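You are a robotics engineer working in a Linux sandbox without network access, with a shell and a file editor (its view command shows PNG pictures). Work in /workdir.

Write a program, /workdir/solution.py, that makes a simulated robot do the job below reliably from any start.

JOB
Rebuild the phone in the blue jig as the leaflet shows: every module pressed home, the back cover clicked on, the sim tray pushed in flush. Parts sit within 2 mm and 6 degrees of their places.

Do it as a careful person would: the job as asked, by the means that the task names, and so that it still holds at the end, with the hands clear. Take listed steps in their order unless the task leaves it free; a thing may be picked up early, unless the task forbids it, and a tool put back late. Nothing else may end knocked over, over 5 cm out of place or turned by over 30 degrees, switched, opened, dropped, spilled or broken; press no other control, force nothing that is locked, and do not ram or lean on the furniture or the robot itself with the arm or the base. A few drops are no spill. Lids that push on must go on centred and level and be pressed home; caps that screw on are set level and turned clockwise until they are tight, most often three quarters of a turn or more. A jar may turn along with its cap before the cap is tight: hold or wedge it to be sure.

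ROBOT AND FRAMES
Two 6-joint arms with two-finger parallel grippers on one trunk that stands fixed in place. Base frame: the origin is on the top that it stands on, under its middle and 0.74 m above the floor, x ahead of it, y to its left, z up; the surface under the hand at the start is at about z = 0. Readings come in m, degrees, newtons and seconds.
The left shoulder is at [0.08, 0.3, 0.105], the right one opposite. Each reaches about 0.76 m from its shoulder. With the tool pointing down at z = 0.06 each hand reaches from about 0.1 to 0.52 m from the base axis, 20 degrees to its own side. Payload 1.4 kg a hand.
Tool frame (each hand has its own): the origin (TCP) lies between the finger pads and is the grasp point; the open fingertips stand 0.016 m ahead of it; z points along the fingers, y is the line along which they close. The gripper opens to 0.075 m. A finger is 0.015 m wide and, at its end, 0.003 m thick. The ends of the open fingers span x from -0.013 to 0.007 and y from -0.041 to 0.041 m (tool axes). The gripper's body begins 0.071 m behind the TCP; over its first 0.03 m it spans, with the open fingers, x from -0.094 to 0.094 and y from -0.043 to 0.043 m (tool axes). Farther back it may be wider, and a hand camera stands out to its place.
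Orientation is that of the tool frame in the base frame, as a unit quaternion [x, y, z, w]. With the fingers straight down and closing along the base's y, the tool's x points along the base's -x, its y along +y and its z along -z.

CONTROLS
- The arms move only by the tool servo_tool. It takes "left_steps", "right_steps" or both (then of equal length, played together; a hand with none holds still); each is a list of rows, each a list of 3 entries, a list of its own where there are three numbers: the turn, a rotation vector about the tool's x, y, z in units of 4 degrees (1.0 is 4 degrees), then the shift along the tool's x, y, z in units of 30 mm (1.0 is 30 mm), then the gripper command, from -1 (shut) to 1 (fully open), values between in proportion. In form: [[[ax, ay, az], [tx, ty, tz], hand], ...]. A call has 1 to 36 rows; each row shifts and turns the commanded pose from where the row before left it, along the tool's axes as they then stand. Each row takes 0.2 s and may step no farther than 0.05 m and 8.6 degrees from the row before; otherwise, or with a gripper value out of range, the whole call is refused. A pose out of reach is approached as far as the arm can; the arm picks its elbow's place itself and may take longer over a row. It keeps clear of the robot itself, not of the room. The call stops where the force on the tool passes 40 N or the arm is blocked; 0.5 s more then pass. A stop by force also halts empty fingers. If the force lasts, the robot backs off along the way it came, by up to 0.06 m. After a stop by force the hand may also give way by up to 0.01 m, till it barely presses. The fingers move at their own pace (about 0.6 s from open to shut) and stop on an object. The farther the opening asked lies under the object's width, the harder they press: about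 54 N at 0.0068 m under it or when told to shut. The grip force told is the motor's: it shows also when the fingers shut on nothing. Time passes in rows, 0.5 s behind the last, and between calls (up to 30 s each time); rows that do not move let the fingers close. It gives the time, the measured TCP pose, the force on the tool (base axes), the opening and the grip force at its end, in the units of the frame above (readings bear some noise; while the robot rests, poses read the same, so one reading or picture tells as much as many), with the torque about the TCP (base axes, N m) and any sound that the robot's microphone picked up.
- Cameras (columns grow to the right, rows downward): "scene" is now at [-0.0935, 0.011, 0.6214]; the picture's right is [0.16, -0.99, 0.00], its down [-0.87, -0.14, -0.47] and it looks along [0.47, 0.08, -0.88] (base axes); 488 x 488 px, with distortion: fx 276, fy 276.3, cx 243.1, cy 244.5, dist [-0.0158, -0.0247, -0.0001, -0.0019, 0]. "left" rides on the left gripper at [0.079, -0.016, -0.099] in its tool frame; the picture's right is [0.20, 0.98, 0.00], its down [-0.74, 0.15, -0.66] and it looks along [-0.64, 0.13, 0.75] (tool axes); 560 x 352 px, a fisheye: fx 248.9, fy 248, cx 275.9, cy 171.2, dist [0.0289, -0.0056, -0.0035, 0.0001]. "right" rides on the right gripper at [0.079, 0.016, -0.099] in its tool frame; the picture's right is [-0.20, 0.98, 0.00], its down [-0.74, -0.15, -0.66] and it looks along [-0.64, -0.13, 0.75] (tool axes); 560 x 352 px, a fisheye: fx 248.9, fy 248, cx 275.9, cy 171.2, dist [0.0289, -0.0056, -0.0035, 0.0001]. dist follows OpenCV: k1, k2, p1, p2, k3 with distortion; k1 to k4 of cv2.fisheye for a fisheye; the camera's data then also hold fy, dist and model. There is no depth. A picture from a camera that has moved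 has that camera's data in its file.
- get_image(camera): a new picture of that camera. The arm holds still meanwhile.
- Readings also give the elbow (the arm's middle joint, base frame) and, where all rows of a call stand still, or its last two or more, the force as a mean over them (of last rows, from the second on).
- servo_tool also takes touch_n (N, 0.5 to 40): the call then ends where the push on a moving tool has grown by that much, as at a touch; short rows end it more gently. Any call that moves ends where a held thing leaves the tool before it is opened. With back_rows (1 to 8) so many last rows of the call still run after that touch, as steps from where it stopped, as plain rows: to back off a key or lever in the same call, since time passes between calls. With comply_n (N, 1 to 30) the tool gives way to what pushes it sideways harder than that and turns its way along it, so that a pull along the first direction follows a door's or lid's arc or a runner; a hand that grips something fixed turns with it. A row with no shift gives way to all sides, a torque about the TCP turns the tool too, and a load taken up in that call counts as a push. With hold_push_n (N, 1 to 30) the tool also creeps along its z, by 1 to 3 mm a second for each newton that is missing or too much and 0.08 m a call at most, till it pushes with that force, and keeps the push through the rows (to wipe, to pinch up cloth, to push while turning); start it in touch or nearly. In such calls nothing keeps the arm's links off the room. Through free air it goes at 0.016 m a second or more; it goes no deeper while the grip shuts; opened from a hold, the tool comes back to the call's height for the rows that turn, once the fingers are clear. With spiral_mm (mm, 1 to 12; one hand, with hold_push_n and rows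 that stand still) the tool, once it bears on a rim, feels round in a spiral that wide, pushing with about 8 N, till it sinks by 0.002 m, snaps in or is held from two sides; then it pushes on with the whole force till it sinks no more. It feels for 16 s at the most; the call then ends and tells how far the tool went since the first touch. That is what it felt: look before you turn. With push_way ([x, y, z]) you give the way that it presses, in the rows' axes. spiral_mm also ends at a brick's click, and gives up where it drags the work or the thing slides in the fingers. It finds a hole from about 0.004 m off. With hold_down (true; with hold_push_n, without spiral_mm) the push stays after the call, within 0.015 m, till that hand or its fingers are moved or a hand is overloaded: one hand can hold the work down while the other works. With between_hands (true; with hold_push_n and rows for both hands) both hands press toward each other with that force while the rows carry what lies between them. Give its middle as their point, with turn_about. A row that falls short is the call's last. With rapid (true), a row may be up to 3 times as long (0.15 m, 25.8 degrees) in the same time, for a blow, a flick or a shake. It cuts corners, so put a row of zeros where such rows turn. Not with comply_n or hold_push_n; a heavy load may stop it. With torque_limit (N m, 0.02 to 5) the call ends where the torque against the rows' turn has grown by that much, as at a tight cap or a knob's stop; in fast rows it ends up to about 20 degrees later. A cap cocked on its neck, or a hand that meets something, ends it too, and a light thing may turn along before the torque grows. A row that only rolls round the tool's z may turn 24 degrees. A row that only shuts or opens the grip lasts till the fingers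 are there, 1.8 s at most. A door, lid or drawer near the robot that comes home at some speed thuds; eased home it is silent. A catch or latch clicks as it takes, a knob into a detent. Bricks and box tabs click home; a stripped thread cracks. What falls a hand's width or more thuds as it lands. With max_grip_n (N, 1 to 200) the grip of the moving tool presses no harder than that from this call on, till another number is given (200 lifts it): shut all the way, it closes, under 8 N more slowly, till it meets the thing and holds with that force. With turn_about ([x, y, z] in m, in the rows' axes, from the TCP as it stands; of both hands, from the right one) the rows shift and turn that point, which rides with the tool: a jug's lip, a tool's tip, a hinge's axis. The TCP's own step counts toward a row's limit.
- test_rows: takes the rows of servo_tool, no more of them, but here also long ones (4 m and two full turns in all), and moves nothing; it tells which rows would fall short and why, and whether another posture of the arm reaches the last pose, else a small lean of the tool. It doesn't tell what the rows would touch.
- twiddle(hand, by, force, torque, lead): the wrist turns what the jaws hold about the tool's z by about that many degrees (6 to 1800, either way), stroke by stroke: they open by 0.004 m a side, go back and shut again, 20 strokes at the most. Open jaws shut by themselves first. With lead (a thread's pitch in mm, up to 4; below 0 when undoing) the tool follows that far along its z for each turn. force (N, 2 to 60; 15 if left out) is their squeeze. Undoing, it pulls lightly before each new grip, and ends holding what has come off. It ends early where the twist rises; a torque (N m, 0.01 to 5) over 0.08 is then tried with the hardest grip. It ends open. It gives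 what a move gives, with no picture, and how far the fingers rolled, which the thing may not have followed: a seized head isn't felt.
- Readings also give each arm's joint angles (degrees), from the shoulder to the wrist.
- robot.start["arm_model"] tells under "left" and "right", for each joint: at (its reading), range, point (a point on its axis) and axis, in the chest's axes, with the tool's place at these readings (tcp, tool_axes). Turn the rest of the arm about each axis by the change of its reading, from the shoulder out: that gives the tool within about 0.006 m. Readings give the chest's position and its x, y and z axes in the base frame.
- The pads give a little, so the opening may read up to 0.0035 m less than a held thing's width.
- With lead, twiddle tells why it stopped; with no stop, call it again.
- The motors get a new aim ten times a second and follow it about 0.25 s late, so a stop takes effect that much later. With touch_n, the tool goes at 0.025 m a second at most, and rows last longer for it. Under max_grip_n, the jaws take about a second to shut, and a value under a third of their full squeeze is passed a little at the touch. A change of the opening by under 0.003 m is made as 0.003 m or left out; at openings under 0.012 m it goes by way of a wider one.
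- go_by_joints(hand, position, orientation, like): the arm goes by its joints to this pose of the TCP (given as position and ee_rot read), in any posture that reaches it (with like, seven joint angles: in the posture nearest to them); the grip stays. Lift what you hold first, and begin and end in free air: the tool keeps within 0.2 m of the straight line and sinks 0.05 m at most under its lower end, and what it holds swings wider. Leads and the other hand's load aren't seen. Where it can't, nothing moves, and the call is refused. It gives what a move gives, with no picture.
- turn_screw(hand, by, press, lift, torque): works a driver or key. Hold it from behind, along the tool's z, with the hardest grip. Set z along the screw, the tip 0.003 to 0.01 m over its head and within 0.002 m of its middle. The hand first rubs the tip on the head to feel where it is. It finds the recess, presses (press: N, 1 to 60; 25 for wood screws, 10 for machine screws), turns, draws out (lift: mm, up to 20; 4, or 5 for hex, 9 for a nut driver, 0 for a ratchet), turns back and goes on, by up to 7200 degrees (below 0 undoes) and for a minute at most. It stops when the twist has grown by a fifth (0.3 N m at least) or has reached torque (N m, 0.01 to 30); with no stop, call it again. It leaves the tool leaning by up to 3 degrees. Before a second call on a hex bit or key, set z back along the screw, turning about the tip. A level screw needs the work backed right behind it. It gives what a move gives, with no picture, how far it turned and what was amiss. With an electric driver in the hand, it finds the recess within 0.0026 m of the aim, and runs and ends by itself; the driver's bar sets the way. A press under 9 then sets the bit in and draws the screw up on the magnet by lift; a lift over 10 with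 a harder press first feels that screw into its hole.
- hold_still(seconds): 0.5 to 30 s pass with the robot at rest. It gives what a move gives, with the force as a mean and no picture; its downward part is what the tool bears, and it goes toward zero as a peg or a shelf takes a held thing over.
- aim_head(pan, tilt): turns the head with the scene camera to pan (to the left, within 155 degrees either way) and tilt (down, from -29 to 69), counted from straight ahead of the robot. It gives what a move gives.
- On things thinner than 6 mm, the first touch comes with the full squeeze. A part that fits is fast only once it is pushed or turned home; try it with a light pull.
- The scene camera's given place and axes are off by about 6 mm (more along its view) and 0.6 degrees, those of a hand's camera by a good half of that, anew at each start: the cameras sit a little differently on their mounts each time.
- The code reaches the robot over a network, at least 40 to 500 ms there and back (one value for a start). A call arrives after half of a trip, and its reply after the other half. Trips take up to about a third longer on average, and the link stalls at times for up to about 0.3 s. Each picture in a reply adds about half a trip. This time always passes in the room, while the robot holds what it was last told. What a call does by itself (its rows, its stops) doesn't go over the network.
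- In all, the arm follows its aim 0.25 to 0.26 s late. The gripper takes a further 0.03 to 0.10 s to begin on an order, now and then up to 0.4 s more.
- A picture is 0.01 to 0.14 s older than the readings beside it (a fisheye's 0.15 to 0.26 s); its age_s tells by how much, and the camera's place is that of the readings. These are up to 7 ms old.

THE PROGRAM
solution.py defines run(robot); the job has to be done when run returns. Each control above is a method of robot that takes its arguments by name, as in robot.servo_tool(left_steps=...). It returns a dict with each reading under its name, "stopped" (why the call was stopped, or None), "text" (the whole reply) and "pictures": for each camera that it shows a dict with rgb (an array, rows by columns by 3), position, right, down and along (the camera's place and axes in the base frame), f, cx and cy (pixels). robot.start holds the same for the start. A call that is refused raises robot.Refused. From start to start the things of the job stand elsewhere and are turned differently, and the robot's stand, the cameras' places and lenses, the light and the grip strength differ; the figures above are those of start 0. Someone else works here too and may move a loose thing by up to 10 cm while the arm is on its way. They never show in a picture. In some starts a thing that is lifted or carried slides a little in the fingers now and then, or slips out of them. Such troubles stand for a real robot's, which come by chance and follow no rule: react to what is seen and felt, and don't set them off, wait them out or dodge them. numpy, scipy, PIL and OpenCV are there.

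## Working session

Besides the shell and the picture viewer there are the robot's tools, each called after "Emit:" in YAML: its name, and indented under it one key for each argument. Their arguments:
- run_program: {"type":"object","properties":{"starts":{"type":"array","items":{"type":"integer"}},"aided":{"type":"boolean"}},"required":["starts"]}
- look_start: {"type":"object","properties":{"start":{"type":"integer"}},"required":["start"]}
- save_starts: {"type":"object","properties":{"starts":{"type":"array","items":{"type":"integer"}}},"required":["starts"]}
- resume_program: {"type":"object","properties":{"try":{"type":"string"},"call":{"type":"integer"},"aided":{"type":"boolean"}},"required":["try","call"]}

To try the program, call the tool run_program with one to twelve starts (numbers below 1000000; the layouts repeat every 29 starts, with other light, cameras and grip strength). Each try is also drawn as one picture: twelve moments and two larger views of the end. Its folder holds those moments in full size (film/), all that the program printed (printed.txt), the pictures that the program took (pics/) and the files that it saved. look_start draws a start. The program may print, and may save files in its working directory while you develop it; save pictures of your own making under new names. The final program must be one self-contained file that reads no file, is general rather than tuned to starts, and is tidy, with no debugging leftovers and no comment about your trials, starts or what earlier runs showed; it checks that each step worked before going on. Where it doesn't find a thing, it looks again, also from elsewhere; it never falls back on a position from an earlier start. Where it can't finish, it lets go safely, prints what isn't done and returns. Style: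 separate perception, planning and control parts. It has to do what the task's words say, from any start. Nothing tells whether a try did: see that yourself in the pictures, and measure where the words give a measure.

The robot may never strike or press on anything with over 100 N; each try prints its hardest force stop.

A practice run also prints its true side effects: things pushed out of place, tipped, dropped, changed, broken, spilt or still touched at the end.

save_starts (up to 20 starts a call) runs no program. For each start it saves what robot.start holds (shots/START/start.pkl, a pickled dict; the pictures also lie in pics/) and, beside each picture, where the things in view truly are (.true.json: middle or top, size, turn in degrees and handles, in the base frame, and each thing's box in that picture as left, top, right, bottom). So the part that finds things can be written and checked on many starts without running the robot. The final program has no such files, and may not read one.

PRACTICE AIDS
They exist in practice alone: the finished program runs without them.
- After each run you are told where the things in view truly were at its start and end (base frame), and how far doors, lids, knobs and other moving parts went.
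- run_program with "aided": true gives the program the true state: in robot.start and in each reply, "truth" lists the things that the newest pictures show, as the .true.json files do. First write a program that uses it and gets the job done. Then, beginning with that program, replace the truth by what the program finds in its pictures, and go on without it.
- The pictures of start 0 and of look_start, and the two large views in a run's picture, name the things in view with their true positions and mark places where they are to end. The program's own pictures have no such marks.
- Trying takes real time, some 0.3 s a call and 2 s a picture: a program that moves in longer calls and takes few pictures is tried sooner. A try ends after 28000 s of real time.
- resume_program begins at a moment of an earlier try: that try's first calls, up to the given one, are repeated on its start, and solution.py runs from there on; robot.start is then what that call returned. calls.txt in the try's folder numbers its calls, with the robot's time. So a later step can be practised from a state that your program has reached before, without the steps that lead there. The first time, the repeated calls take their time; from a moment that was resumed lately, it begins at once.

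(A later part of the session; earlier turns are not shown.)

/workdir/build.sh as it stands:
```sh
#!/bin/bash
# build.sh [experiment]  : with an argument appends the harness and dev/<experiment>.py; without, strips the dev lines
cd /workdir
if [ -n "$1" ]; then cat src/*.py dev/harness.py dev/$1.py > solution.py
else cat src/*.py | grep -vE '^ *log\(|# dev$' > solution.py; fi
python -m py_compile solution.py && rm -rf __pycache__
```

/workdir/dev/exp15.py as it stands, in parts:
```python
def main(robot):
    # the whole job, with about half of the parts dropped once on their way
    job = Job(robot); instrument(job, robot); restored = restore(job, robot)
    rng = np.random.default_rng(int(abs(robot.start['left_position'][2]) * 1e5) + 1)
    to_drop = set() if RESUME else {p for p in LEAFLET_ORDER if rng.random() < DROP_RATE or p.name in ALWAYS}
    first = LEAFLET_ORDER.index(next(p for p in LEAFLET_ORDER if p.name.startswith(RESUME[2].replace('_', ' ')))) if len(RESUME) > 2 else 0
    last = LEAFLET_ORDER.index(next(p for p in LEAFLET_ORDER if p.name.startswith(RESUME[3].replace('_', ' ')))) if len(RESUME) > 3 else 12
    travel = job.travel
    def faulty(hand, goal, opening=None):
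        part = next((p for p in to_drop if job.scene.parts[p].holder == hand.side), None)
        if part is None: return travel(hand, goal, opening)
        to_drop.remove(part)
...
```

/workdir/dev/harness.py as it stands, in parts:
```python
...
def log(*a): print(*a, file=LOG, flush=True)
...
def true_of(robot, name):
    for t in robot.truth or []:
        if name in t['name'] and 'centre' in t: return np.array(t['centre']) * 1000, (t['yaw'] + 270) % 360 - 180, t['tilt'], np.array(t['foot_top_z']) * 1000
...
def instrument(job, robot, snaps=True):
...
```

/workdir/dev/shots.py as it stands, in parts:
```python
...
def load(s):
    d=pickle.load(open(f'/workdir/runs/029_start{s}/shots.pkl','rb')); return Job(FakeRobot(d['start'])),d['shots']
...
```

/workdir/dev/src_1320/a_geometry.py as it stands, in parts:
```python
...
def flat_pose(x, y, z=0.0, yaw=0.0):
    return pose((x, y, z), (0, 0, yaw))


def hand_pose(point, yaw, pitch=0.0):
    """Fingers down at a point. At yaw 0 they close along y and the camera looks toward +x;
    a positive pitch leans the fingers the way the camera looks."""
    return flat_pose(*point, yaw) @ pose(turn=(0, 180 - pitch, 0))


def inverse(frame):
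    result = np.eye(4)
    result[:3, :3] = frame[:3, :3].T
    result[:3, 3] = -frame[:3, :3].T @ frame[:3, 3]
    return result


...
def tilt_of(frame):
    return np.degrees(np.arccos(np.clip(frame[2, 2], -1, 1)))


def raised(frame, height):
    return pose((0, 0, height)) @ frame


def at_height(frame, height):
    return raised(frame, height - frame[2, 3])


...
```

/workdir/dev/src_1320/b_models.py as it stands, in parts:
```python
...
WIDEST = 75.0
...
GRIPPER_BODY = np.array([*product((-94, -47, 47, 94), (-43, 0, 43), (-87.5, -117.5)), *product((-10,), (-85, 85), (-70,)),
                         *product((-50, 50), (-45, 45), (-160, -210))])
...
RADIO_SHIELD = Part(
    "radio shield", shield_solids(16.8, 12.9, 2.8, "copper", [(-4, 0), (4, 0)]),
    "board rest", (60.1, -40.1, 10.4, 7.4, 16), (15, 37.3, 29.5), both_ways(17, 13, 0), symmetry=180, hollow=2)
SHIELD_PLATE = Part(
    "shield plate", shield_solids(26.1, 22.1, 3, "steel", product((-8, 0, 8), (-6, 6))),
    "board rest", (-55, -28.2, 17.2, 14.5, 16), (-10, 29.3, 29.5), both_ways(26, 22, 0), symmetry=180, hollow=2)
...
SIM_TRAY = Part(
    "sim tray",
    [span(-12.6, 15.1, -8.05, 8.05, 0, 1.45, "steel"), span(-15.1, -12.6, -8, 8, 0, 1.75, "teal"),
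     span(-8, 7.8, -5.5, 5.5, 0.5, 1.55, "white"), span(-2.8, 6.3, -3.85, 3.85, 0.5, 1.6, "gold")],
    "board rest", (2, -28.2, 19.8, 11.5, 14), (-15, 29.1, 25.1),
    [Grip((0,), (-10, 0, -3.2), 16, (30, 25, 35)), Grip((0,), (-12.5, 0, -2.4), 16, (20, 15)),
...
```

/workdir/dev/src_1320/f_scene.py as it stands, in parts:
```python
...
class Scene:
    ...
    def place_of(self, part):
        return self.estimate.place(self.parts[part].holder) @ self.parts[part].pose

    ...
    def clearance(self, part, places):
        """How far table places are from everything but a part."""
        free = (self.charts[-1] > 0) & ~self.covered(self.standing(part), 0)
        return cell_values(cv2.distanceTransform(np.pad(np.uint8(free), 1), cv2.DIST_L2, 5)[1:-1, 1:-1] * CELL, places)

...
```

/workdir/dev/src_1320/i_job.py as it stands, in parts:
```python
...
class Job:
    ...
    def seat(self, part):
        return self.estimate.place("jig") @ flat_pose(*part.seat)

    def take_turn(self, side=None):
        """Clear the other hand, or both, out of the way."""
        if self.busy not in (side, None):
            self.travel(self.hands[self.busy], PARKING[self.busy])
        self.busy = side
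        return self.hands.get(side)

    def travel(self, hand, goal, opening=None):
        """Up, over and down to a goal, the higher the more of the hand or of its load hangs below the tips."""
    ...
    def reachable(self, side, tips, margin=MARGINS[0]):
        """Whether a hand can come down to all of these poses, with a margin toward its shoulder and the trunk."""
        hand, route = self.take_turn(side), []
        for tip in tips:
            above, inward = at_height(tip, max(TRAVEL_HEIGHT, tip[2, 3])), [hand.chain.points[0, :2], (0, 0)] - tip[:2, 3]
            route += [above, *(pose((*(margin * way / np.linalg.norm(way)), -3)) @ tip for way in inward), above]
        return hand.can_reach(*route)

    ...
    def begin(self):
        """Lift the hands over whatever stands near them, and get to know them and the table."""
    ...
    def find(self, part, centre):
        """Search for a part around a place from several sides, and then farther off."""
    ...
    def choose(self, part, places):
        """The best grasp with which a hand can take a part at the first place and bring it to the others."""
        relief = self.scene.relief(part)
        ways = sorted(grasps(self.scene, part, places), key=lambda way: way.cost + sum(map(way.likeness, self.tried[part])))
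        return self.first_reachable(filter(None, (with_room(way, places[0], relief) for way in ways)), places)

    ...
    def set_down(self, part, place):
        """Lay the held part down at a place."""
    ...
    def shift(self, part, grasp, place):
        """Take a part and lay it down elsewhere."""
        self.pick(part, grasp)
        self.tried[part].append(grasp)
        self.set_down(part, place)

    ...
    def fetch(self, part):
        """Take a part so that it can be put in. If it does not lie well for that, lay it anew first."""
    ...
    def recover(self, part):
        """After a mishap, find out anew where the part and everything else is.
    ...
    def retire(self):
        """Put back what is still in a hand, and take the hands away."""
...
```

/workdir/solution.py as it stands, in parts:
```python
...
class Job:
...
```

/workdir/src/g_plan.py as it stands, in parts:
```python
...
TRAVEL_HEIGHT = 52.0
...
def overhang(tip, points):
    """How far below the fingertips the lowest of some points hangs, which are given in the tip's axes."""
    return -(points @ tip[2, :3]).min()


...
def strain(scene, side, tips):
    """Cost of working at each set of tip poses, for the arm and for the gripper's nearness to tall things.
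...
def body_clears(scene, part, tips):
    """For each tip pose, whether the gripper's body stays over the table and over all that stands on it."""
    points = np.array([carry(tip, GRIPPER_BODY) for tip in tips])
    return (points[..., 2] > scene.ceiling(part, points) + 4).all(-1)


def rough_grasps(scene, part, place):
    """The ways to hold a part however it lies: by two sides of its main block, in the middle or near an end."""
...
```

```bash
cd /workdir && cat dev/harness.py; grep -l "TURN" runs/*/log.txt | tr '\n' ' '
```

```text
import pickle, time, os
np.set_printoptions(suppress=True, linewidth=220, precision=2)
LOG = open('log.txt', 'w')
def log(*a): print(*a, file=LOG, flush=True)
JOB = []
RESUME = open('/workdir/dev/resume.txt').read().split() if os.path.exists('/workdir/dev/resume.txt') else []
class Spy:
    def __init__(s, robot):
        s.r = robot; s.start = robot.start; s.Refused = robot.Refused; s.n = 0; s.pics = 0; s.rec = []; s.truth = robot.start.get('truth'); s.looks = {}; s.states = {}; s.saved = None
        if RESUME:
            d = pickle.load(open('/workdir/runs/%s/states.pkl' % RESUME[0], 'rb')); s.n = int(RESUME[1]); s.start = d['start']; s.saved = d['states'][s.n]; s.pics = s.saved['pics']
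    def __getattr__(s, name):
        def call(**k):
            t = time.time(); r = getattr(s.r, name)(**k); s.n += 1
            if r.get('truth'): s.truth = r['truth']
            s.rec.append((name, k, {a: b for a, b in r.items()}))
            if name == 'get_image': s.pics += 1; log('   #%d picture %d %s' % (s.n, s.pics, k['camera'])); return r
            if name == 'test_rows': log('   #%d test' % s.n, r['text'][:150].replace('\n', ' ')); return r
            h = 'left' if 'left_steps' in k or k.get('hand') == 'left' else 'right'
            extra = [l[:110] for l in r['text'].split('\n') if not l.startswith(('clock', 'left_', 'right_', 'chest', 'head', 'left joints', 'right joints'))]
            log('   #%d %s %s rows %d %s t=%.1f F=%s op=%.1f gf=%s' % (s.n, name[:5], h, len(k.get(h + '_steps', [])), {a: b for a, b in k.items() if not a.endswith('_steps')} or '', r['clock'], r[h + '_force'], r[h + '_opening'] * 1000, r[h + '_grip_force']), 'NOTE %s' % extra if extra else '')
            return r
        return call
    def save(s):
        pickle.dump(dict(start=s.start, rec=s.rec, looks=s.looks, first_pic=s.saved['pics'] if s.saved else 0), open('rec.pkl', 'wb'))
        pickle.dump(dict(start=s.start, states=s.states), open('states.pkl', 'wb'))
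def snap(scene, hand, name, focus=None, k=3):
    image, bodies = scene.last
    w = window_of(hand.lens, [focus or bodies[0]], 25 if focus else 8)
    if min(p.stop - p.start for p in w) < 8: return
    s = Comparison(hand.lens, image, bodies, w)
    im = np.hstack([((a.clip(0, 255) / 255) ** 0.7 * 255)[::-1, ::-1, ::-1] for a in (s.seen, s.model)]).astype(np.uint8)
    cv2.imwrite(name + '.png', cv2.resize(im, None, fx=k, fy=k, interpolation=cv2.INTER_CUBIC))
def true_of(robot, name):
    for t in robot.truth or []:
        if name in t['name'] and 'centre' in t: return np.array(t['centre']) * 1000, (t['yaw'] + 270) % 360 - 180, t['tilt'], np.array(t['foot_top_z']) * 1000
real_run = run
def run(robot):
    robot = Spy(robot)
    try: main(robot)
    finally:
        if JOB: robot.states[robot.n] = state_of(JOB[0], robot); log('== @%d end' % robot.n)
        robot.save()
def state_of(job, robot):
    return pickle.loads(pickle.dumps(dict(pics=robot.pics, state=job.estimate.state, cov=job.estimate.covariance, busy=job.busy, grasp=job.grasp and vars(job.grasp), taken_from=job.taken_from, afar=job.scene.from_afar, charts=job.scene.charts, head=job.scene.head_turn,
        hands={k: {a: b for a, b in vars(h).items() if a not in ('robot', 'estimate', 'chain', 'lens')} for k, h in job.hands.items()},
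        parts={p.name: vars(w) for p, w in job.scene.parts.items()})))
def restore(job, robot):
    d = robot.saved
    if not d: return False
    n = len(d['state']); job.estimate.state[:n] = d['state']; job.estimate.covariance[:n, :n] = d['cov']; job.busy = (d['busy'] or [None])[0] if isinstance(d['busy'], list) else d['busy']
    if d.get('grasp'): job.grasp = Grasp(**d['grasp'])
    job.taken_from = d.get('taken_from'); job.scene.from_afar = d.get('afar', {}); job.scene.head_turn = d.get('head', 0); job.scene.charts = d.get('charts') or [d['room']]
    for k, h in d['hands'].items(): vars(job.hands[k]).update(h); job.hands[k].sounds = job.sounds
    job.scene.parts.update({p: Whereabouts(**d['parts'][p.name]) for p in LEAFLET_ORDER if p.name in d['parts']})
    return True
def instrument(job, robot, snaps=True):
    JOB.append(job); S = job.scene; E = job.estimate; old = S.look
    def look(hand, fixture, part=None, freedom=None, **k):
        t = time.time(); before = hand.tip; r = old(hand, fixture, part, freedom, **k)
        a = S.last[1][0]; b = S.last[1][2] if len(S.last[1]) > 2 else None
        msg = 'L%d %s m%.2f s%.1f jump %s tip %s' % (robot.pics, fixture[:3], a.match, getattr(E, 'surprise', -1), (hand.tip - before)[:3, 3].round(1), (inverse(E.place(fixture)) @ hand.tip)[:3, 3].round(1))
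        if b is not None and b.covariance is not None:
            ref = flat_pose(*part.seat) if fixture == 'jig' else flat_pose(*part.post[:2], POST_TOP) if part.post else np.eye(4)
            msg += ' | m%.2f e%.2f px%d rel %s' % (b.match, b.evidence, b.pixels, twist_of(inverse(a.pose @ ref) @ b.pose).round(1))
        tr = true_of(robot, part.name) if part is not None and robot.truth else None
        if tr: msg += ' TRUE %s %.0f tilt %s' % (tr[0], tr[1], tr[2])
        log(msg)
        robot.looks[robot.pics] = dict(side=hand.side, fixture=fixture, part=part and part.name, call=robot.n, anchor=a.pose, subject=None if b is None else b.pose, mount=hand.mount, opening=hand.opening, parts={p.name: dict(vars(w)) for p, w in S.parts.items()}, truth=robot.truth, angles=hand.angles, tip=hand.tip, place=E.place(fixture))
        if snaps and (b is not None or part is not None): snap(S, hand, 'L%03d' % robot.pics, b or a, 3 if b else 2)
        return r
    S.look = look
    note = S.note
    def noted(part, place, *a):
        note(part, place, *a); log('NOTE', part.name, S.parts[part].holder, (place @ part.centre)[:3, 3].round(), round(yaw_of(place)), 'tilt', round(tilt_of(place)), 'TRUE', true_of(robot, part.name))
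    S.note = noted
    for name in [n for n in vars(Job) if not n.startswith('_') and n not in ('seat', 'travel', 'align', 'take_turn', 'look', 'reachable', 'watch_load', 'watch_part', 'mend', 'build_in', 'visits', 'shift', 'stance', 'first_reachable') and callable(vars(Job)[n])]:
        def wrapped(*a, _f=getattr(job, name), _n=name, **k):
            robot.states[robot.n] = state_of(job, robot)
            log('== @%d' % robot.n, _n, *[getattr(x, 'name', None) or (x.side + ' yaw %.0f pitch %.0f' % (yaw_of(x.pose @ pose(turn=(0, 180, 0))), -np.degrees(np.arcsin(x.pose[2, 0]))) + ' cost %.1f' % x.cost if isinstance(x, Grasp) else '') for x in a], 'wall %.0f' % (time.time() - T0)); return _f(*a, **k)
        setattr(job, name, wrapped)
T0 = time.time()
runs/035_start48/log.txt runs/035_start63/log.txt runs/039_start131/log.txt runs/039_start135/log.txt 
```

```bash
cd /workdir && cat > dev/exp23.py <<'E'
def main(robot):
    # flat parts are dropped face down, then fetched
    job = Job(robot); instrument(job, robot); job.begin(); S = job.scene
    rng = np.random.default_rng(int(abs(robot.start['left_position'][2]) * 1e5) + 1)
    for part in (RADIO_SHIELD, SHIELD_PLATE, SIM_TRAY):
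        try:
            for k in range(3):
                here = S.place_of(part); seat = job.seat(part); done = False
                spots = np.mgrid[200:400:20, -160:200:20].reshape(2, -1).T
                spots = spots[S.clearance(part, spots) > 30]; spots = spots[np.linalg.norm(spots - seat[:2, 3] + rng.normal(0, 40, 2), axis=1).argsort()[:5]]
                if k == 0: job.travel(*(lambda g: (job.take_turn(g.side), at_height(here @ g.pose, TRAVEL_HEIGHT), WIDEST))(job.choose(part, [here])))
                plans = []
                for g in rough_grasps(S, part, here):
                    for p in (-85, 85):
                        tip = hand_pose((0, 0, 0), 0, p); plans.append((-tilt_of(tip @ inverse(g.pose)) + 0.3 * g.cost, g, raised(tip, overhang(tip, GRIPPER_BODY) + 10)))
                for _, g, tip in sorted(plans, key=lambda e: e[0])[:30]:
                    tips = [flat_pose(*s, 0, y) @ tip for s in spots for y in range(-180, 180, 30)]
                    c = strain(S, g.side, [[t] for t in tips]); c[~body_clears(S, part, tips)] = np.inf
                    t = tips[c.argmin()]
                    if c.min() < np.inf and job.reachable(g.side, [here @ g.pose, raised(t, 52), t]):
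                        job.shift(part, g, t @ inverse(g.pose)); done = True; break
                if not done: log('DROP', part.name, 'no plan'); break
                job.find(part, t[:3, 3] * (1, 1, 0)); log('DROP', part.name, round(tilt_of(t @ inverse(g.pose))), '->', round(tilt_of(S.place_of(part))), true_of(robot, part.name))
                if tilt_of(S.place_of(part)) > 150: break
        except job.mishaps as t:
            log('DROP', part.name, 'failed', t)
            try: job.recover(part)
            except job.mishaps as t: log('DROP', 'recover failed', t); continue
        job.tried[part].clear(); n0 = robot.n
        if tilt_of(S.place_of(part)) < 25: continue
        for attempt in range(4):
            try:
                if attempt: job.recover(part)
                job.fetch(part); log('RESULT', part.name, 'fetched after', robot.n - n0, true_of(robot, part.name))
                job.set_down(part, job.taken_from); break
            except job.mishaps as t: log('TROUBLE', part.name, t)
        else: log('RESULT', part.name, 'FAILED')
    job.retire()
E
./build.sh exp23
```

```text
(no output)
```

Emit:
run_program:
  starts: [174,176,179,182]
  aided: true

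```text
start 174: the program ran to its end; ended at 27 s after 10 calls; force stops 0; side effects: none; picture: runs/043_start174/film.png
truly, at the start (base frame, m): earpiece middle [0.332, 0.247, 0.017], turned -90.0 degrees; phone battery middle [0.162, -0.096, 0.017], turned -91.0 degrees; loaded sim tray middle [0.274, 0.221, 0.015], turned -90.0 degrees; main board middle [0.227, 0.279, 0.016], turned -90.0 degrees; shield plate middle [0.217, 0.221, 0.015], turned -90.0 degrees; radio shield middle [0.332, 0.209, 0.015], turned -90.0 degrees; large camera middle [0.29, 0.285, 0.018], turned -90.0 degrees; small camera middle [0.332, 0.285, 0.018], turned -90.0 degrees; port board middle [0.162, -0.162, 0.016], turned -91.0 degrees; loudspeaker middle [0.221, -0.163, 0.017], turned -91.0 degrees; link strip middle [0.268, -0.118, 0.017], turned -91.0 degrees; back cover middle [0.314, 0.092, 0.004], turned 84.0 degrees; thumb nut middle [0.378, 0.44, 0.015], turned 90.0 degrees; board rest middle [0.272, 0.249, 0.008], turned -90.0 degrees; thumb nut middle [0.318, 0.44, 0.015], turned 90.0 degrees; beeper middle [0.262, 0.444, 0.014], turned -90.0 degrees
truly, at the end (base frame, m): earpiece middle [0.332, 0.247, 0.017], turned -90.0 degrees; vibration motor middle [0.222, -0.123, 0.017], turned -91.0 degrees; phone battery middle [0.162, -0.096, 0.017], turned -91.0 degrees; loaded sim tray middle [0.274, 0.221, 0.015], turned -90.0 degrees; main board middle [0.227, 0.279, 0.016], turned -90.0 degrees; shield plate middle [0.217, 0.221, 0.015], turned -90.0 degrees; radio shield middle [0.332, 0.209, 0.015], turned -90.0 degrees; large camera middle [0.29, 0.285, 0.018], turned -90.0 degrees; small camera middle [0.332, 0.285, 0.018], turned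 -90.0 degrees; port board middle [0.162, -0.162, 0.016], turned -91.0 degrees; loudspeaker middle [0.221, -0.163, 0.017], turned -91.0 degrees; link strip middle [0.268, -0.118, 0.017], turned -91.0 degrees; back cover middle [0.314, 0.092, 0.004], turned 84.0 degrees; board rest middle [0.272, 0.249, 0.008], turned -90.0 degrees; coin battery middle [0.232, 0.444, 0.016], turned -90.0 degrees; beeper middle [0.262, 0.444, 0.014], turned -90.0 degrees

start 176: the program ran to its end; ended at 340 s after 179 calls; force stops 0; side effects: none; picture: runs/043_start176/film.png
truly, at the start (base frame, m): earpiece middle [0.297, 0.223, 0.017], turned -86.0 degrees; phone battery middle [0.169, -0.181, 0.017], turned -76.0 degrees; loaded sim tray middle [0.241, 0.193, 0.015], turned -86.0 degrees; main board middle [0.19, 0.247, 0.016], turned -86.0 degrees; shield plate middle [0.184, 0.189, 0.015], turned -86.0 degrees; radio shield middle [0.299, 0.185, 0.015], turned -86.0 degrees; large camera middle [0.252, 0.258, 0.018], turned -86.0 degrees; small camera middle [0.294, 0.261, 0.018], turned -86.0 degrees; port board middle [0.187, -0.245, 0.016], turned -76.0 degrees; loudspeaker middle [0.244, -0.23, 0.017], turned -76.0 degrees; link strip middle [0.277, -0.174, 0.017], turned -76.0 degrees; back cover middle [0.44, -0.028, 0.004], turned 59.0 degrees; thumb nut middle [0.418, 0.39, 0.015], turned 90.0 degrees; beeper middle [0.362, 0.394, 0.014], turned -90.0 degrees; coin battery middle [0.332, 0.394, 0.016], turned -90.0 degrees; thumb nut middle [0.478, 0.39, 0.015], turned 90.0 degrees
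truly, at the end (base frame, m): earpiece middle [0.298, 0.223, 0.017], turned -84.0 degrees; vibration motor middle [0.234, -0.192, 0.017], turned -76.0 degrees; phone battery middle [0.169, -0.181, 0.017], turned -76.0 degrees; loaded sim tray middle [0.241, 0.193, 0.015], turned -86.0 degrees; main board middle [0.19, 0.247, 0.016], turned -86.0 degrees; shield plate middle [0.184, 0.188, 0.015], turned -86.0 degrees; radio shield middle [0.19, 0.096, 0.002], turned -88.0 degrees; large camera middle [0.252, 0.258, 0.018], turned -86.0 degrees; small camera middle [0.294, 0.261, 0.018], turned -86.0 degrees; port board middle [0.187, -0.245, 0.016], turned -76.0 degrees; loudspeaker middle [0.244, -0.23, 0.017], turned -76.0 degrees; link strip middle [0.277, -0.174, 0.017], turned -76.0 degrees; back cover middle [0.44, -0.028, 0.004], turned 59.0 degrees; socket clamp middle [0.272, 0.408, 0.016], turned -90.0 degrees; board rest middle [0.237, 0.22, 0.008], turned -86.0 degrees; chip rest middle [0.308, 0.44, 0.01], turned -90.0 degrees

start 179: the program ran to its end; ended at 470 s after 211 calls; force stops 0; side effects: none; picture: runs/043_start179/film.png
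truly, at the start (base frame, m): earpiece middle [0.372, 0.288, 0.017], turned -108.0 degrees; vibration motor middle [0.249, -0.127, 0.017], turned -70.0 degrees; phone battery middle [0.183, -0.124, 0.017], turned -70.0 degrees; loaded sim tray middle [0.309, 0.281, 0.015], turned -108.0 degrees; main board middle [0.282, 0.35, 0.016], turned -108.0 degrees; shield plate middle [0.255, 0.298, 0.015], turned -108.0 degrees; radio shield middle [0.361, 0.252, 0.015], turned -108.0 degrees; large camera middle [0.344, 0.337, 0.018], turned -108.0 degrees; small camera middle [0.384, 0.324, 0.018], turned -108.0 degrees; port board middle [0.207, -0.185, 0.016], turned -70.0 degrees; loudspeaker middle [0.263, -0.165, 0.017], turned -70.0 degrees; link strip middle [0.29, -0.106, 0.017], turned -70.0 degrees; back cover middle [0.424, 0.022, 0.004], turned 86.0 degrees; board rest middle [0.316, 0.308, 0.008], turned -108.0 degrees; thumb nut middle [0.418, 0.44, 0.015], turned 90.0 degrees; beeper middle [0.362, 0.444, 0.014], turned -90.0 degrees
truly, at the end (base frame, m): earpiece middle [0.372, 0.288, 0.017], turned -108.0 degrees; vibration motor middle [0.249, -0.127, 0.017], turned -70.0 degrees; phone battery middle [0.183, -0.124, 0.017], turned -70.0 degrees; loaded sim tray middle [0.31, 0.28, 0.015], turned -108.0 degrees; main board middle [0.282, 0.35, 0.016], turned -108.0 degrees; shield plate middle [0.246, 0.145, 0.002], turned -102.0 degrees; radio shield middle [0.217, 0.187, 0.002], turned 89.0 degrees; large camera middle [0.344, 0.337, 0.018], turned -108.0 degrees; small camera middle [0.384, 0.324, 0.018], turned -108.0 degrees; port board middle [0.207, -0.185, 0.016], turned -70.0 degrees; loudspeaker middle [0.263, -0.165, 0.017], turned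 -70.0 degrees; link strip middle [0.29, -0.106, 0.017], turned -70.0 degrees; back cover middle [0.424, 0.022, 0.004], turned 86.0 degrees; board rest middle [0.316, 0.308, 0.008], turned -108.0 degrees; socket clamp middle [0.272, 0.458, 0.016], turned -90.0 degrees; coin battery middle [0.332, 0.444, 0.016], turned -90.0 degrees

start 182: the program ran to its end; ended at 47 s after 34 calls; force stops 0; side effects: none; picture: runs/043_start182/film.png
truly, at the start (base frame, m): earpiece middle [0.276, 0.186, 0.017], turned -83.0 degrees; vibration motor middle [0.347, -0.177, 0.017], turned -94.0 degrees; phone battery middle [0.289, -0.147, 0.017], turned -94.0 degrees; loaded sim tray middle [0.222, 0.153, 0.015], turned -83.0 degrees; main board middle [0.168, 0.205, 0.016], turned -83.0 degrees; shield plate middle [0.165, 0.146, 0.015], turned -83.0 degrees; radio shield middle [0.281, 0.148, 0.015], turned -83.0 degrees; large camera middle [0.23, 0.218, 0.018], turned -83.0 degrees; small camera middle [0.272, 0.223, 0.018], turned -83.0 degrees; port board middle [0.285, -0.213, 0.016], turned -94.0 degrees; loudspeaker middle [0.344, -0.217, 0.017], turned -94.0 degrees; link strip middle [0.393, -0.175, 0.017], turned -94.0 degrees; back cover middle [0.126, -0.066, 0.004], turned 69.0 degrees; thumb nut middle [0.418, 0.39, 0.015], turned 90.0 degrees; beeper middle [0.362, 0.394, 0.014], turned -90.0 degrees; coin battery middle [0.332, 0.394, 0.016], turned -90.0 degrees
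truly, at the end (base frame, m): earpiece middle [0.276, 0.186, 0.017], turned -83.0 degrees; vibration motor middle [0.347, -0.177, 0.017], turned -94.0 degrees; phone battery middle [0.289, -0.147, 0.017], turned -94.0 degrees; loaded sim tray middle [0.222, 0.153, 0.015], turned -83.0 degrees; main board middle [0.168, 0.205, 0.016], turned -83.0 degrees; shield plate middle [0.165, 0.146, 0.015], turned -83.0 degrees; radio shield middle [0.367, 0.219, 0.002], turned 103.0 degrees; large camera middle [0.23, 0.218, 0.018], turned -83.0 degrees; small camera middle [0.272, 0.223, 0.018], turned -83.0 degrees; port board middle [0.285, -0.213, 0.016], turned -94.0 degrees; loudspeaker middle [0.344, -0.217, 0.017], turned -94.0 degrees; link strip middle [0.393, -0.175, 0.017], turned -94.0 degrees; back cover middle [0.126, -0.066, 0.004], turned 69.0 degrees; open phone frame middle [0.318, 0.02, 0.026], turned -90.0 degrees; board rest middle [0.217, 0.181, 0.008], turned -83.0 degrees; module rest middle [0.333, -0.174, 0.007], turned -94.0 degrees
Trouble in taking the hands away: row 2 steps farther than a row can; nothing moved
Trouble in taking the hands away: row 2 steps farther than a row can; nothing moved
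Trouble in taking the hands away: row 2 steps farther than a row can; nothing moved
```

```bash
cd /workdir && for s in 174 176 179 182; do echo "--- $s"; grep -E "DROP|RESULT|TROUBLE|TURN" runs/043_start$s/log.txt | cut -c1-220; done; tail -22 runs/043_start182/log.txt | cut -c1-220
```

```text
--- 174
DROP radio shield no plan
DROP shield plate no plan
DROP sim tray no plan
--- 176
DROP radio shield 120 -> 180 (array([167.,   7.,   2.]), 74.0, 180, array([0., 3.]))
TURN left 3 [   1.53   -0.     -0.51  -54.13   -0.   -171.67] 0.8402302649230293 tip [420.    90.    33.81] [-0.   -0.82 -0.57] tilt 90.00000000000006
TURN right 3 [  2.25   0.    -2.53 159.66   0.    83.11] 12.0 tip [200.   90.   11.6] [ 0.71  0.   -0.71] tilt 9.999999999999975
RESULT radio shield fetched after 104 (array([191.,  95.,  14.]), 2.0, 1, array([12., 16.]))
DROP shield plate failed the left hand cannot reach so far
DROP sim tray no plan
--- 179
DROP radio shield 120 -> 0 (array([219., 177.,   2.]), 179.0, 0, array([0., 3.]))
DROP radio shield failed the left hand cannot reach so far
DROP shield plate 120 -> 0 (array([246., 144.,   2.]), -12.0, 0, array([0., 3.]))
DROP shield plate failed the left hand cannot reach so far
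DROP sim tray failed the fingers missed the sim tray
--- 182
DROP radio shield failed the left hand did not get through: stopped in row 4 (left hand): the arm was blocked; the commanded pose is now the measured one
DROP recover failed row 2 steps farther than a row can; nothing moved
DROP shield plate failed row 2 steps farther than a row can; nothing moved
DROP recover failed row 2 steps farther than a row can; nothing moved
DROP sim tray failed row 2 steps farther than a row can; nothing moved
DROP recover failed row 2 steps farther than a row can; nothing moved
NOTE radio shield radio shield [360. 144.  98.] -178 tilt 120 TRUE (array([366., 145., 116.]), -2.0, 121, array([110., 123.]))
   #22 servo left rows 1  t=43.2 F=[-1.7, 0.9, 0.8] op=26.2 gf=0.1 NOTE ['the left forearm leant on something, up to 14 N', 'heard: thud']
   #23 servo left rows 4  t=44.6 F=[0.2, -1.3, 0.8] op=26.2 gf=0.1 NOTE ['the left forearm leant on something, up to 20 N', 'stops so far: 1', 'stopped in row 4 (left hand): the arm was blocked; the commanded pose is now
DROP radio shield failed the left hand did not get through: stopped in row 4 (left hand): the arm was blocked; the commanded pose is now the measured one
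== @23 recover radio shield wall 59
== @23 survey wall 59
   #24 servo left rows 3  t=45.8 F=[0.2, -0.3, -1.7] op=26.2 gf=0.2 NOTE ['stops so far: 1']
DROP recover failed row 2 steps farther than a row can; nothing moved
== @24 choose shield plate  wall 60
   #25 test every row is in reach
DROP shield plate failed row 2 steps farther than a row can; nothing moved
== @25 recover shield plate wall 61
== @25 survey wall 61
DROP recover failed row 2 steps farther than a row can; nothing moved
== @25 choose sim tray  wall 61
   #26 test every row is in reach
DROP sim tray failed row 2 steps farther than a row can; nothing moved
== @26 recover sim tray wall 62
== @26 survey wall 62
DROP recover failed row 2 steps farther than a row can; nothing moved
== @26 retire wall 62
== @26 end
```

```bash
cd /workdir && grep -B12 -E "cannot reach|fingers missed" runs/043_start179/log.txt | cut -c1-200 | head -60; cat src/a_geometry.py | sed -n 60,146p
```

```text
   #71 servo left rows 2  t=142.4 F=[2.4, -5.5, 9.4] op=26.5 gf=0.1 
   #72 servo left rows 2  t=143.8 F=[2.3, -5.1, 10.4] op=26.5 gf=0.1 
   #73 servo left rows 2  t=145.1 F=[2.5, -6.6, 9.8] op=26.5 gf=0.1 
   #74 servo left rows 2  t=146.4 F=[1.2, -7.5, 10.2] op=26.5 gf=0.0 
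   #75 servo left rows 2  t=147.8 F=[1.0, -6.7, 10.9] op=26.9 gf=0.1 
   #76 picture 14 left
L14 rad m0.93 s0.8 jump [-0.1 -0.6 -0.3] tip [0.7 3.2 4.1] TRUE [219. 177.   2.] 179 tilt 0
   #77 servo left rows 3  t=150.1 F=[1.6, -8.8, 11.8] op=26.9 gf=0.0 
   #78 servo left rows 4 {'max_grip_n': 15.0} t=151.8 F=[-0.7, -1.7, 5.0] op=16.4 gf=15.3 
held off [ 8.71 -0.    0.    0.    2.92  0.  ]
   #79 servo left rows 3  t=153.3 F=[1.1, -2.0, -0.1] op=16.4 gf=14.8 
== @79 set_down radio shield  wall 177
DROP radio shield failed the left hand cannot reach so far
--
   #164 servo left rows 2  t=353.7 F=[-0.6, 0.8, 1.2] op=35.5 gf=0.5 
   #165 servo left rows 2  t=355.0 F=[0.1, 0.8, 1.7] op=35.5 gf=0.1 
   #166 servo left rows 2  t=356.4 F=[-0.9, -0.4, 3.1] op=35.5 gf=0.5 
   #167 servo left rows 2  t=357.8 F=[-1.2, -0.3, 3.3] op=35.5 gf=0.5 
   #168 servo left rows 2  t=359.1 F=[0.2, -1.0, 3.6] op=35.5 gf=0.2 
   #169 servo left rows 2  t=360.5 F=[0.1, -1.1, 3.7] op=35.5 gf=0.1 
   #170 picture 31 left
L31 shi m0.96 s0.7 jump [ 0.2  0.2 -0.2] tip [-0.1  4.5  4. ] TRUE [246. 144.   2.] -12 tilt 0
   #171 servo left rows 4 {'max_grip_n': 15.0} t=363.0 F=[-0.7, -0.1, 2.0] op=25.4 gf=14.6 
held off [ 0.82 -0.    0.04  0.    0.19 -0.  ]
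   #172 servo left rows 3  t=364.5 F=[0.4, 0.7, -0.7] op=25.4 gf=15.0 
== @172 set_down shield plate  wall 427
DROP shield plate failed the left hand cannot reach so far
--
== @190 pick sim tray left yaw 90 pitch -35 cost 3.5 wall 486
   #191 servo left rows 18  t=416.6 F=[-1.1, -1.0, -0.2] op=39.0 gf=0.1 
   #192 picture 35 left
L35 boa m0.93 s1.6 jump [-0.  -0.6 -0. ] tip [  3.4 -32.2  50.9] | m0.94 e0.87 px1321 rel [ 0.  -0.1  0.  -0.   0.   0.1] TRUE [309. 281.  15.] -18 tilt 0
   #193 servo left rows 2  t=419.0 F=[-0.2, -0.1, 1.7] op=39.0 gf=0.0 
   #194 picture 36 left
L36 boa m0.94 s2.1 jump [ 0.3 -0.6 -0.1] tip [  3.8 -32.   21.4] | m0.95 e0.84 px1657 rel [-0.  -0.1  0.  -0.   0.   0.3] TRUE [309. 281.  15.] -18 tilt 0
   #195 servo left rows 3  t=421.4 F=[0.4, 0.1, 0.4] op=39.0 gf=0.2 
   #196 picture 37 left
L37 boa m0.94 s2.1 jump [-0.4 -0.3 -0. ] tip [  3.4 -32.3  12.7] | m0.94 e0.77 px1727 rel [-0.1 -0.1  0.  -0.   0.   0.1] TRUE [309. 281.  15.] -18 tilt 0
   #197 servo left rows 4 {'max_grip_n': 15.0} t=424.2 F=[-1.2, -0.9, 0.0] op=29.6 gf=12.9 
   #198 servo left rows 1  t=425.5 F=[-1.7, -1.0, 0.4] op=38.6 gf=0.1 
DROP sim tray failed the fingers missed the sim tray


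def raised(frame, height):
    return pose((0, 0, height)) @ frame


def at_height(frame, height):
    return raised(frame, height - frame[2, 3])


def wrap(angle, period=360.0):
    return (angle + period / 2) % period - period / 2


def meeting_point(lines):
    """The point that is nearest to some lines, each given by two of its points."""
    across = [np.eye(3) - np.outer(a - b, a - b) / ((a - b) @ (a - b)) for a, b in lines]
    return np.linalg.solve(sum(across), sum(matrix @ a for matrix, (a, _) in zip(across, lines)))


class Solid:
    """A convex piece of a model: the hull of some points, in one colour.
    With a `floor` colour it is a hollow in the pieces listed before it."""

    def __init__(self, points, colour, floor=None):
        points = np.asarray(points, float)
        planes = ConvexHull(points).equations
        planes = planes[np.unique(planes.round(5) + 0.0, axis=0, return_index=True)[1]]
        self.points, self.colour, self.floor = points, colour, floor
        self.normals, self.offsets = planes[:, :3], -planes[:, 3]
        low, high = points.min(0), points.max(0)
        steps = [np.linspace(a, b, 2 + int((b - a) / 20)) for a, b in zip(low, high)]
        self.cage = np.stack(np.meshgrid(*steps), -1).reshape(-1, 3)


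def prism(outline, z0, z1, colour):
    return Solid([(x, y, z) for x, y in outline for z in (z0, z1)], colour)


def rounded(size_x, size_y, radius, steps=4):
    """Outline of a rectangle with round corners, counter-clockwise."""
    outline = []
    for quarter, (sx, sy) in enumerate([(1, 1), (-1, 1), (-1, -1), (1, -1)]):
        for angle in np.radians(90 * quarter + np.linspace(0, 90, steps if radius else 1)):
            outline.append((sx * (size_x / 2 - radius) + radius * np.cos(angle),
                            sy * (size_y / 2 - radius) + radius * np.sin(angle)))
    return np.array(outline)


def box(x, y, size_x, size_y, z0, z1, colour, radius=0.0):
    return prism(rounded(size_x, size_y, radius) + (x, y), z0, z1, colour)


def span(x0, x1, y0, y1, z0, z1, colour):
    return box((x0 + x1) / 2, (y0 + y1) / 2, abs(x1 - x0), abs(y1 - y0), z0, z1, colour)


def disc(x, y, diameter, z0, z1, colour):
    angles = np.radians(np.arange(0, 360, 22.5))
    radius = 1.013 * diameter / 2
    return prism(np.c_[x + radius * np.cos(angles), y + radius * np.sin(angles)], z0, z1, colour)


def ring(outer, inner, z0, z1, colour):
    """The wall between two outlines with equally many points."""
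    return [prism([outer[i - 1], outer[i], inner[i], inner[i - 1]], z0, z1, colour)
            for i in range(len(outer))]


def moved(solids, frame):
    return [Solid(carry(frame, solid.points), solid.colour, solid.floor) for solid in solids]


def surface(solids, places):
    """Height of the solids' top over level places."""
    heights, (x, y) = np.zeros(len(places)), np.array(places.T, order="C")
    for solid in solids:
        low, high = solid.cage[0], solid.cage[-1]
        near = np.flatnonzero((x > low[0]) & (x < high[0]) & (y > low[1]) & (y < high[1]))
        if len(near) == 0:
            continue
        gaps, slopes = solid.offsets - places[near] @ solid.normals[:, :2].T, solid.normals[:, 2]
        levels = gaps / np.where(abs(slopes) < 1e-6, 1e-6, slopes)
        top, bottom = levels[:, slopes > -1e-6].min(1), levels[:, slopes <= -1e-6].max(1)
        changed = (top > bottom) & (top > heights[near])
        heights[near[changed]] = (top if solid.floor is None else np.minimum(bottom, heights[near]))[changed]
    return heights
```

```bash
cd /workdir && python - <<'E'
import pickle,numpy as np
d=pickle.load(open('runs/043_start182/rec.pkl','rb'))
for i,(n,k,r) in enumerate(d['rec'][16:26],17):
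    if n=='servo_tool': print(i,len(k.get('left_steps',[])),r['left_position'],r['left_joint angles'],r['left_elbow'],r['text'].split('\n')[-1][:80])
print(d['start']['arm_model']['left'])
E
```

```text
17 4 [0.2846, 0.1463, 0.0311] [24.1, -10.9, 0.0, 139.2, 29.3, 60.9, -57.3] [0.033, 0.3118, 0.364] head pan, tilt: [0.4, 63.8]
18 4 [0.2842, 0.1463, 0.0428] [24.1, -12.0, 0.0, 137.1, 32.7, 60.9, -57.3] [0.028, 0.3141, 0.363] head pan, tilt: [0.4, 63.8]
19 12 [0.2837, 0.1478, 0.1481] [23.5, -15.6, 0.0, 115.3, 58.8, 60.2, -58.0] [0.013, 0.3198, 0.359] head pan, tilt: [0.4, 63.8]
20 28 [0.3546, 0.1516, 0.1126] [-4.1, 36.4, 0.0, 112.5, 75.0, 8.0, 41.1] [0.2361, 0.3131, 0.318] head pan, tilt: [0.4, 63.8]
21 10 [0.3546, 0.1523, 0.1105] [-4.2, 36.0, 0.0, 113.3, 73.1, 7.8, 43.3] [0.235, 0.313, 0.319] head pan, tilt: [0.4, 63.8]
22 1 [0.3541, 0.1508, 0.1127] [-3.9, 35.9, 0.0, 113.0, 73.7, 7.8, 42.6] [0.2351, 0.3122, 0.3191] heard: thud
23 4 [0.3553, 0.1646, 0.1158] [-6.3, 39.0, 0.0, 108.6, 84.9, 9.9, 27.2] [0.2448, 0.3209, 0.31] stopped in row 4 (left hand): the arm was blocked; the commanded pose is now the
24 3 [0.357, 0.1654, 0.1275] [-6.5, 36.9, 0.0, 107.6, 85.3, 9.9, 25.9] [0.238, 0.3198, 0.316] stops so far: 1
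{'at': [0.34, 25.67, 0.0, 77.9, 77.44, 89.68, 0.27], 'range': [[-148.0, 173.0], [-88.0, 118.0], [0.0, 0.0], [2.0, 175.0], [-88.0, 88.0], [2.0, 178.0], [-118.0, 118.0]], 'point': [[0.06, 0.3, -0.0409], [0.08, 0.2999, 0.0], [0.08, 0.2999, 0.0], [0.1944, 0.2992, 0.238], [0.4466, 0.2977, 0.2388], [0.4848, 0.2975, 0.1641], [0.4447, 0.2975, 0.1295]], 'axis': [[0.0, 0.0, -1.0], [0.006, 1.0, 0.0], [0.0, 0.0, 0.0], [0.006, 1.0, 0.0], [0.006, 1.0, 0.0], [0.9998, -0.006, -0.0177], [0.0178, 0.0055, 0.9998]], 'slides': [False, False, False, False, False, False, False], 'tcp': [0.3983, 0.2968, -0.0007], 'tool_axes': [[-0.9998, 0.0012, 0.0177], [0.0011, 1.0, -0.0055], [-0.0178, -0.0055, -0.9998]]}
```

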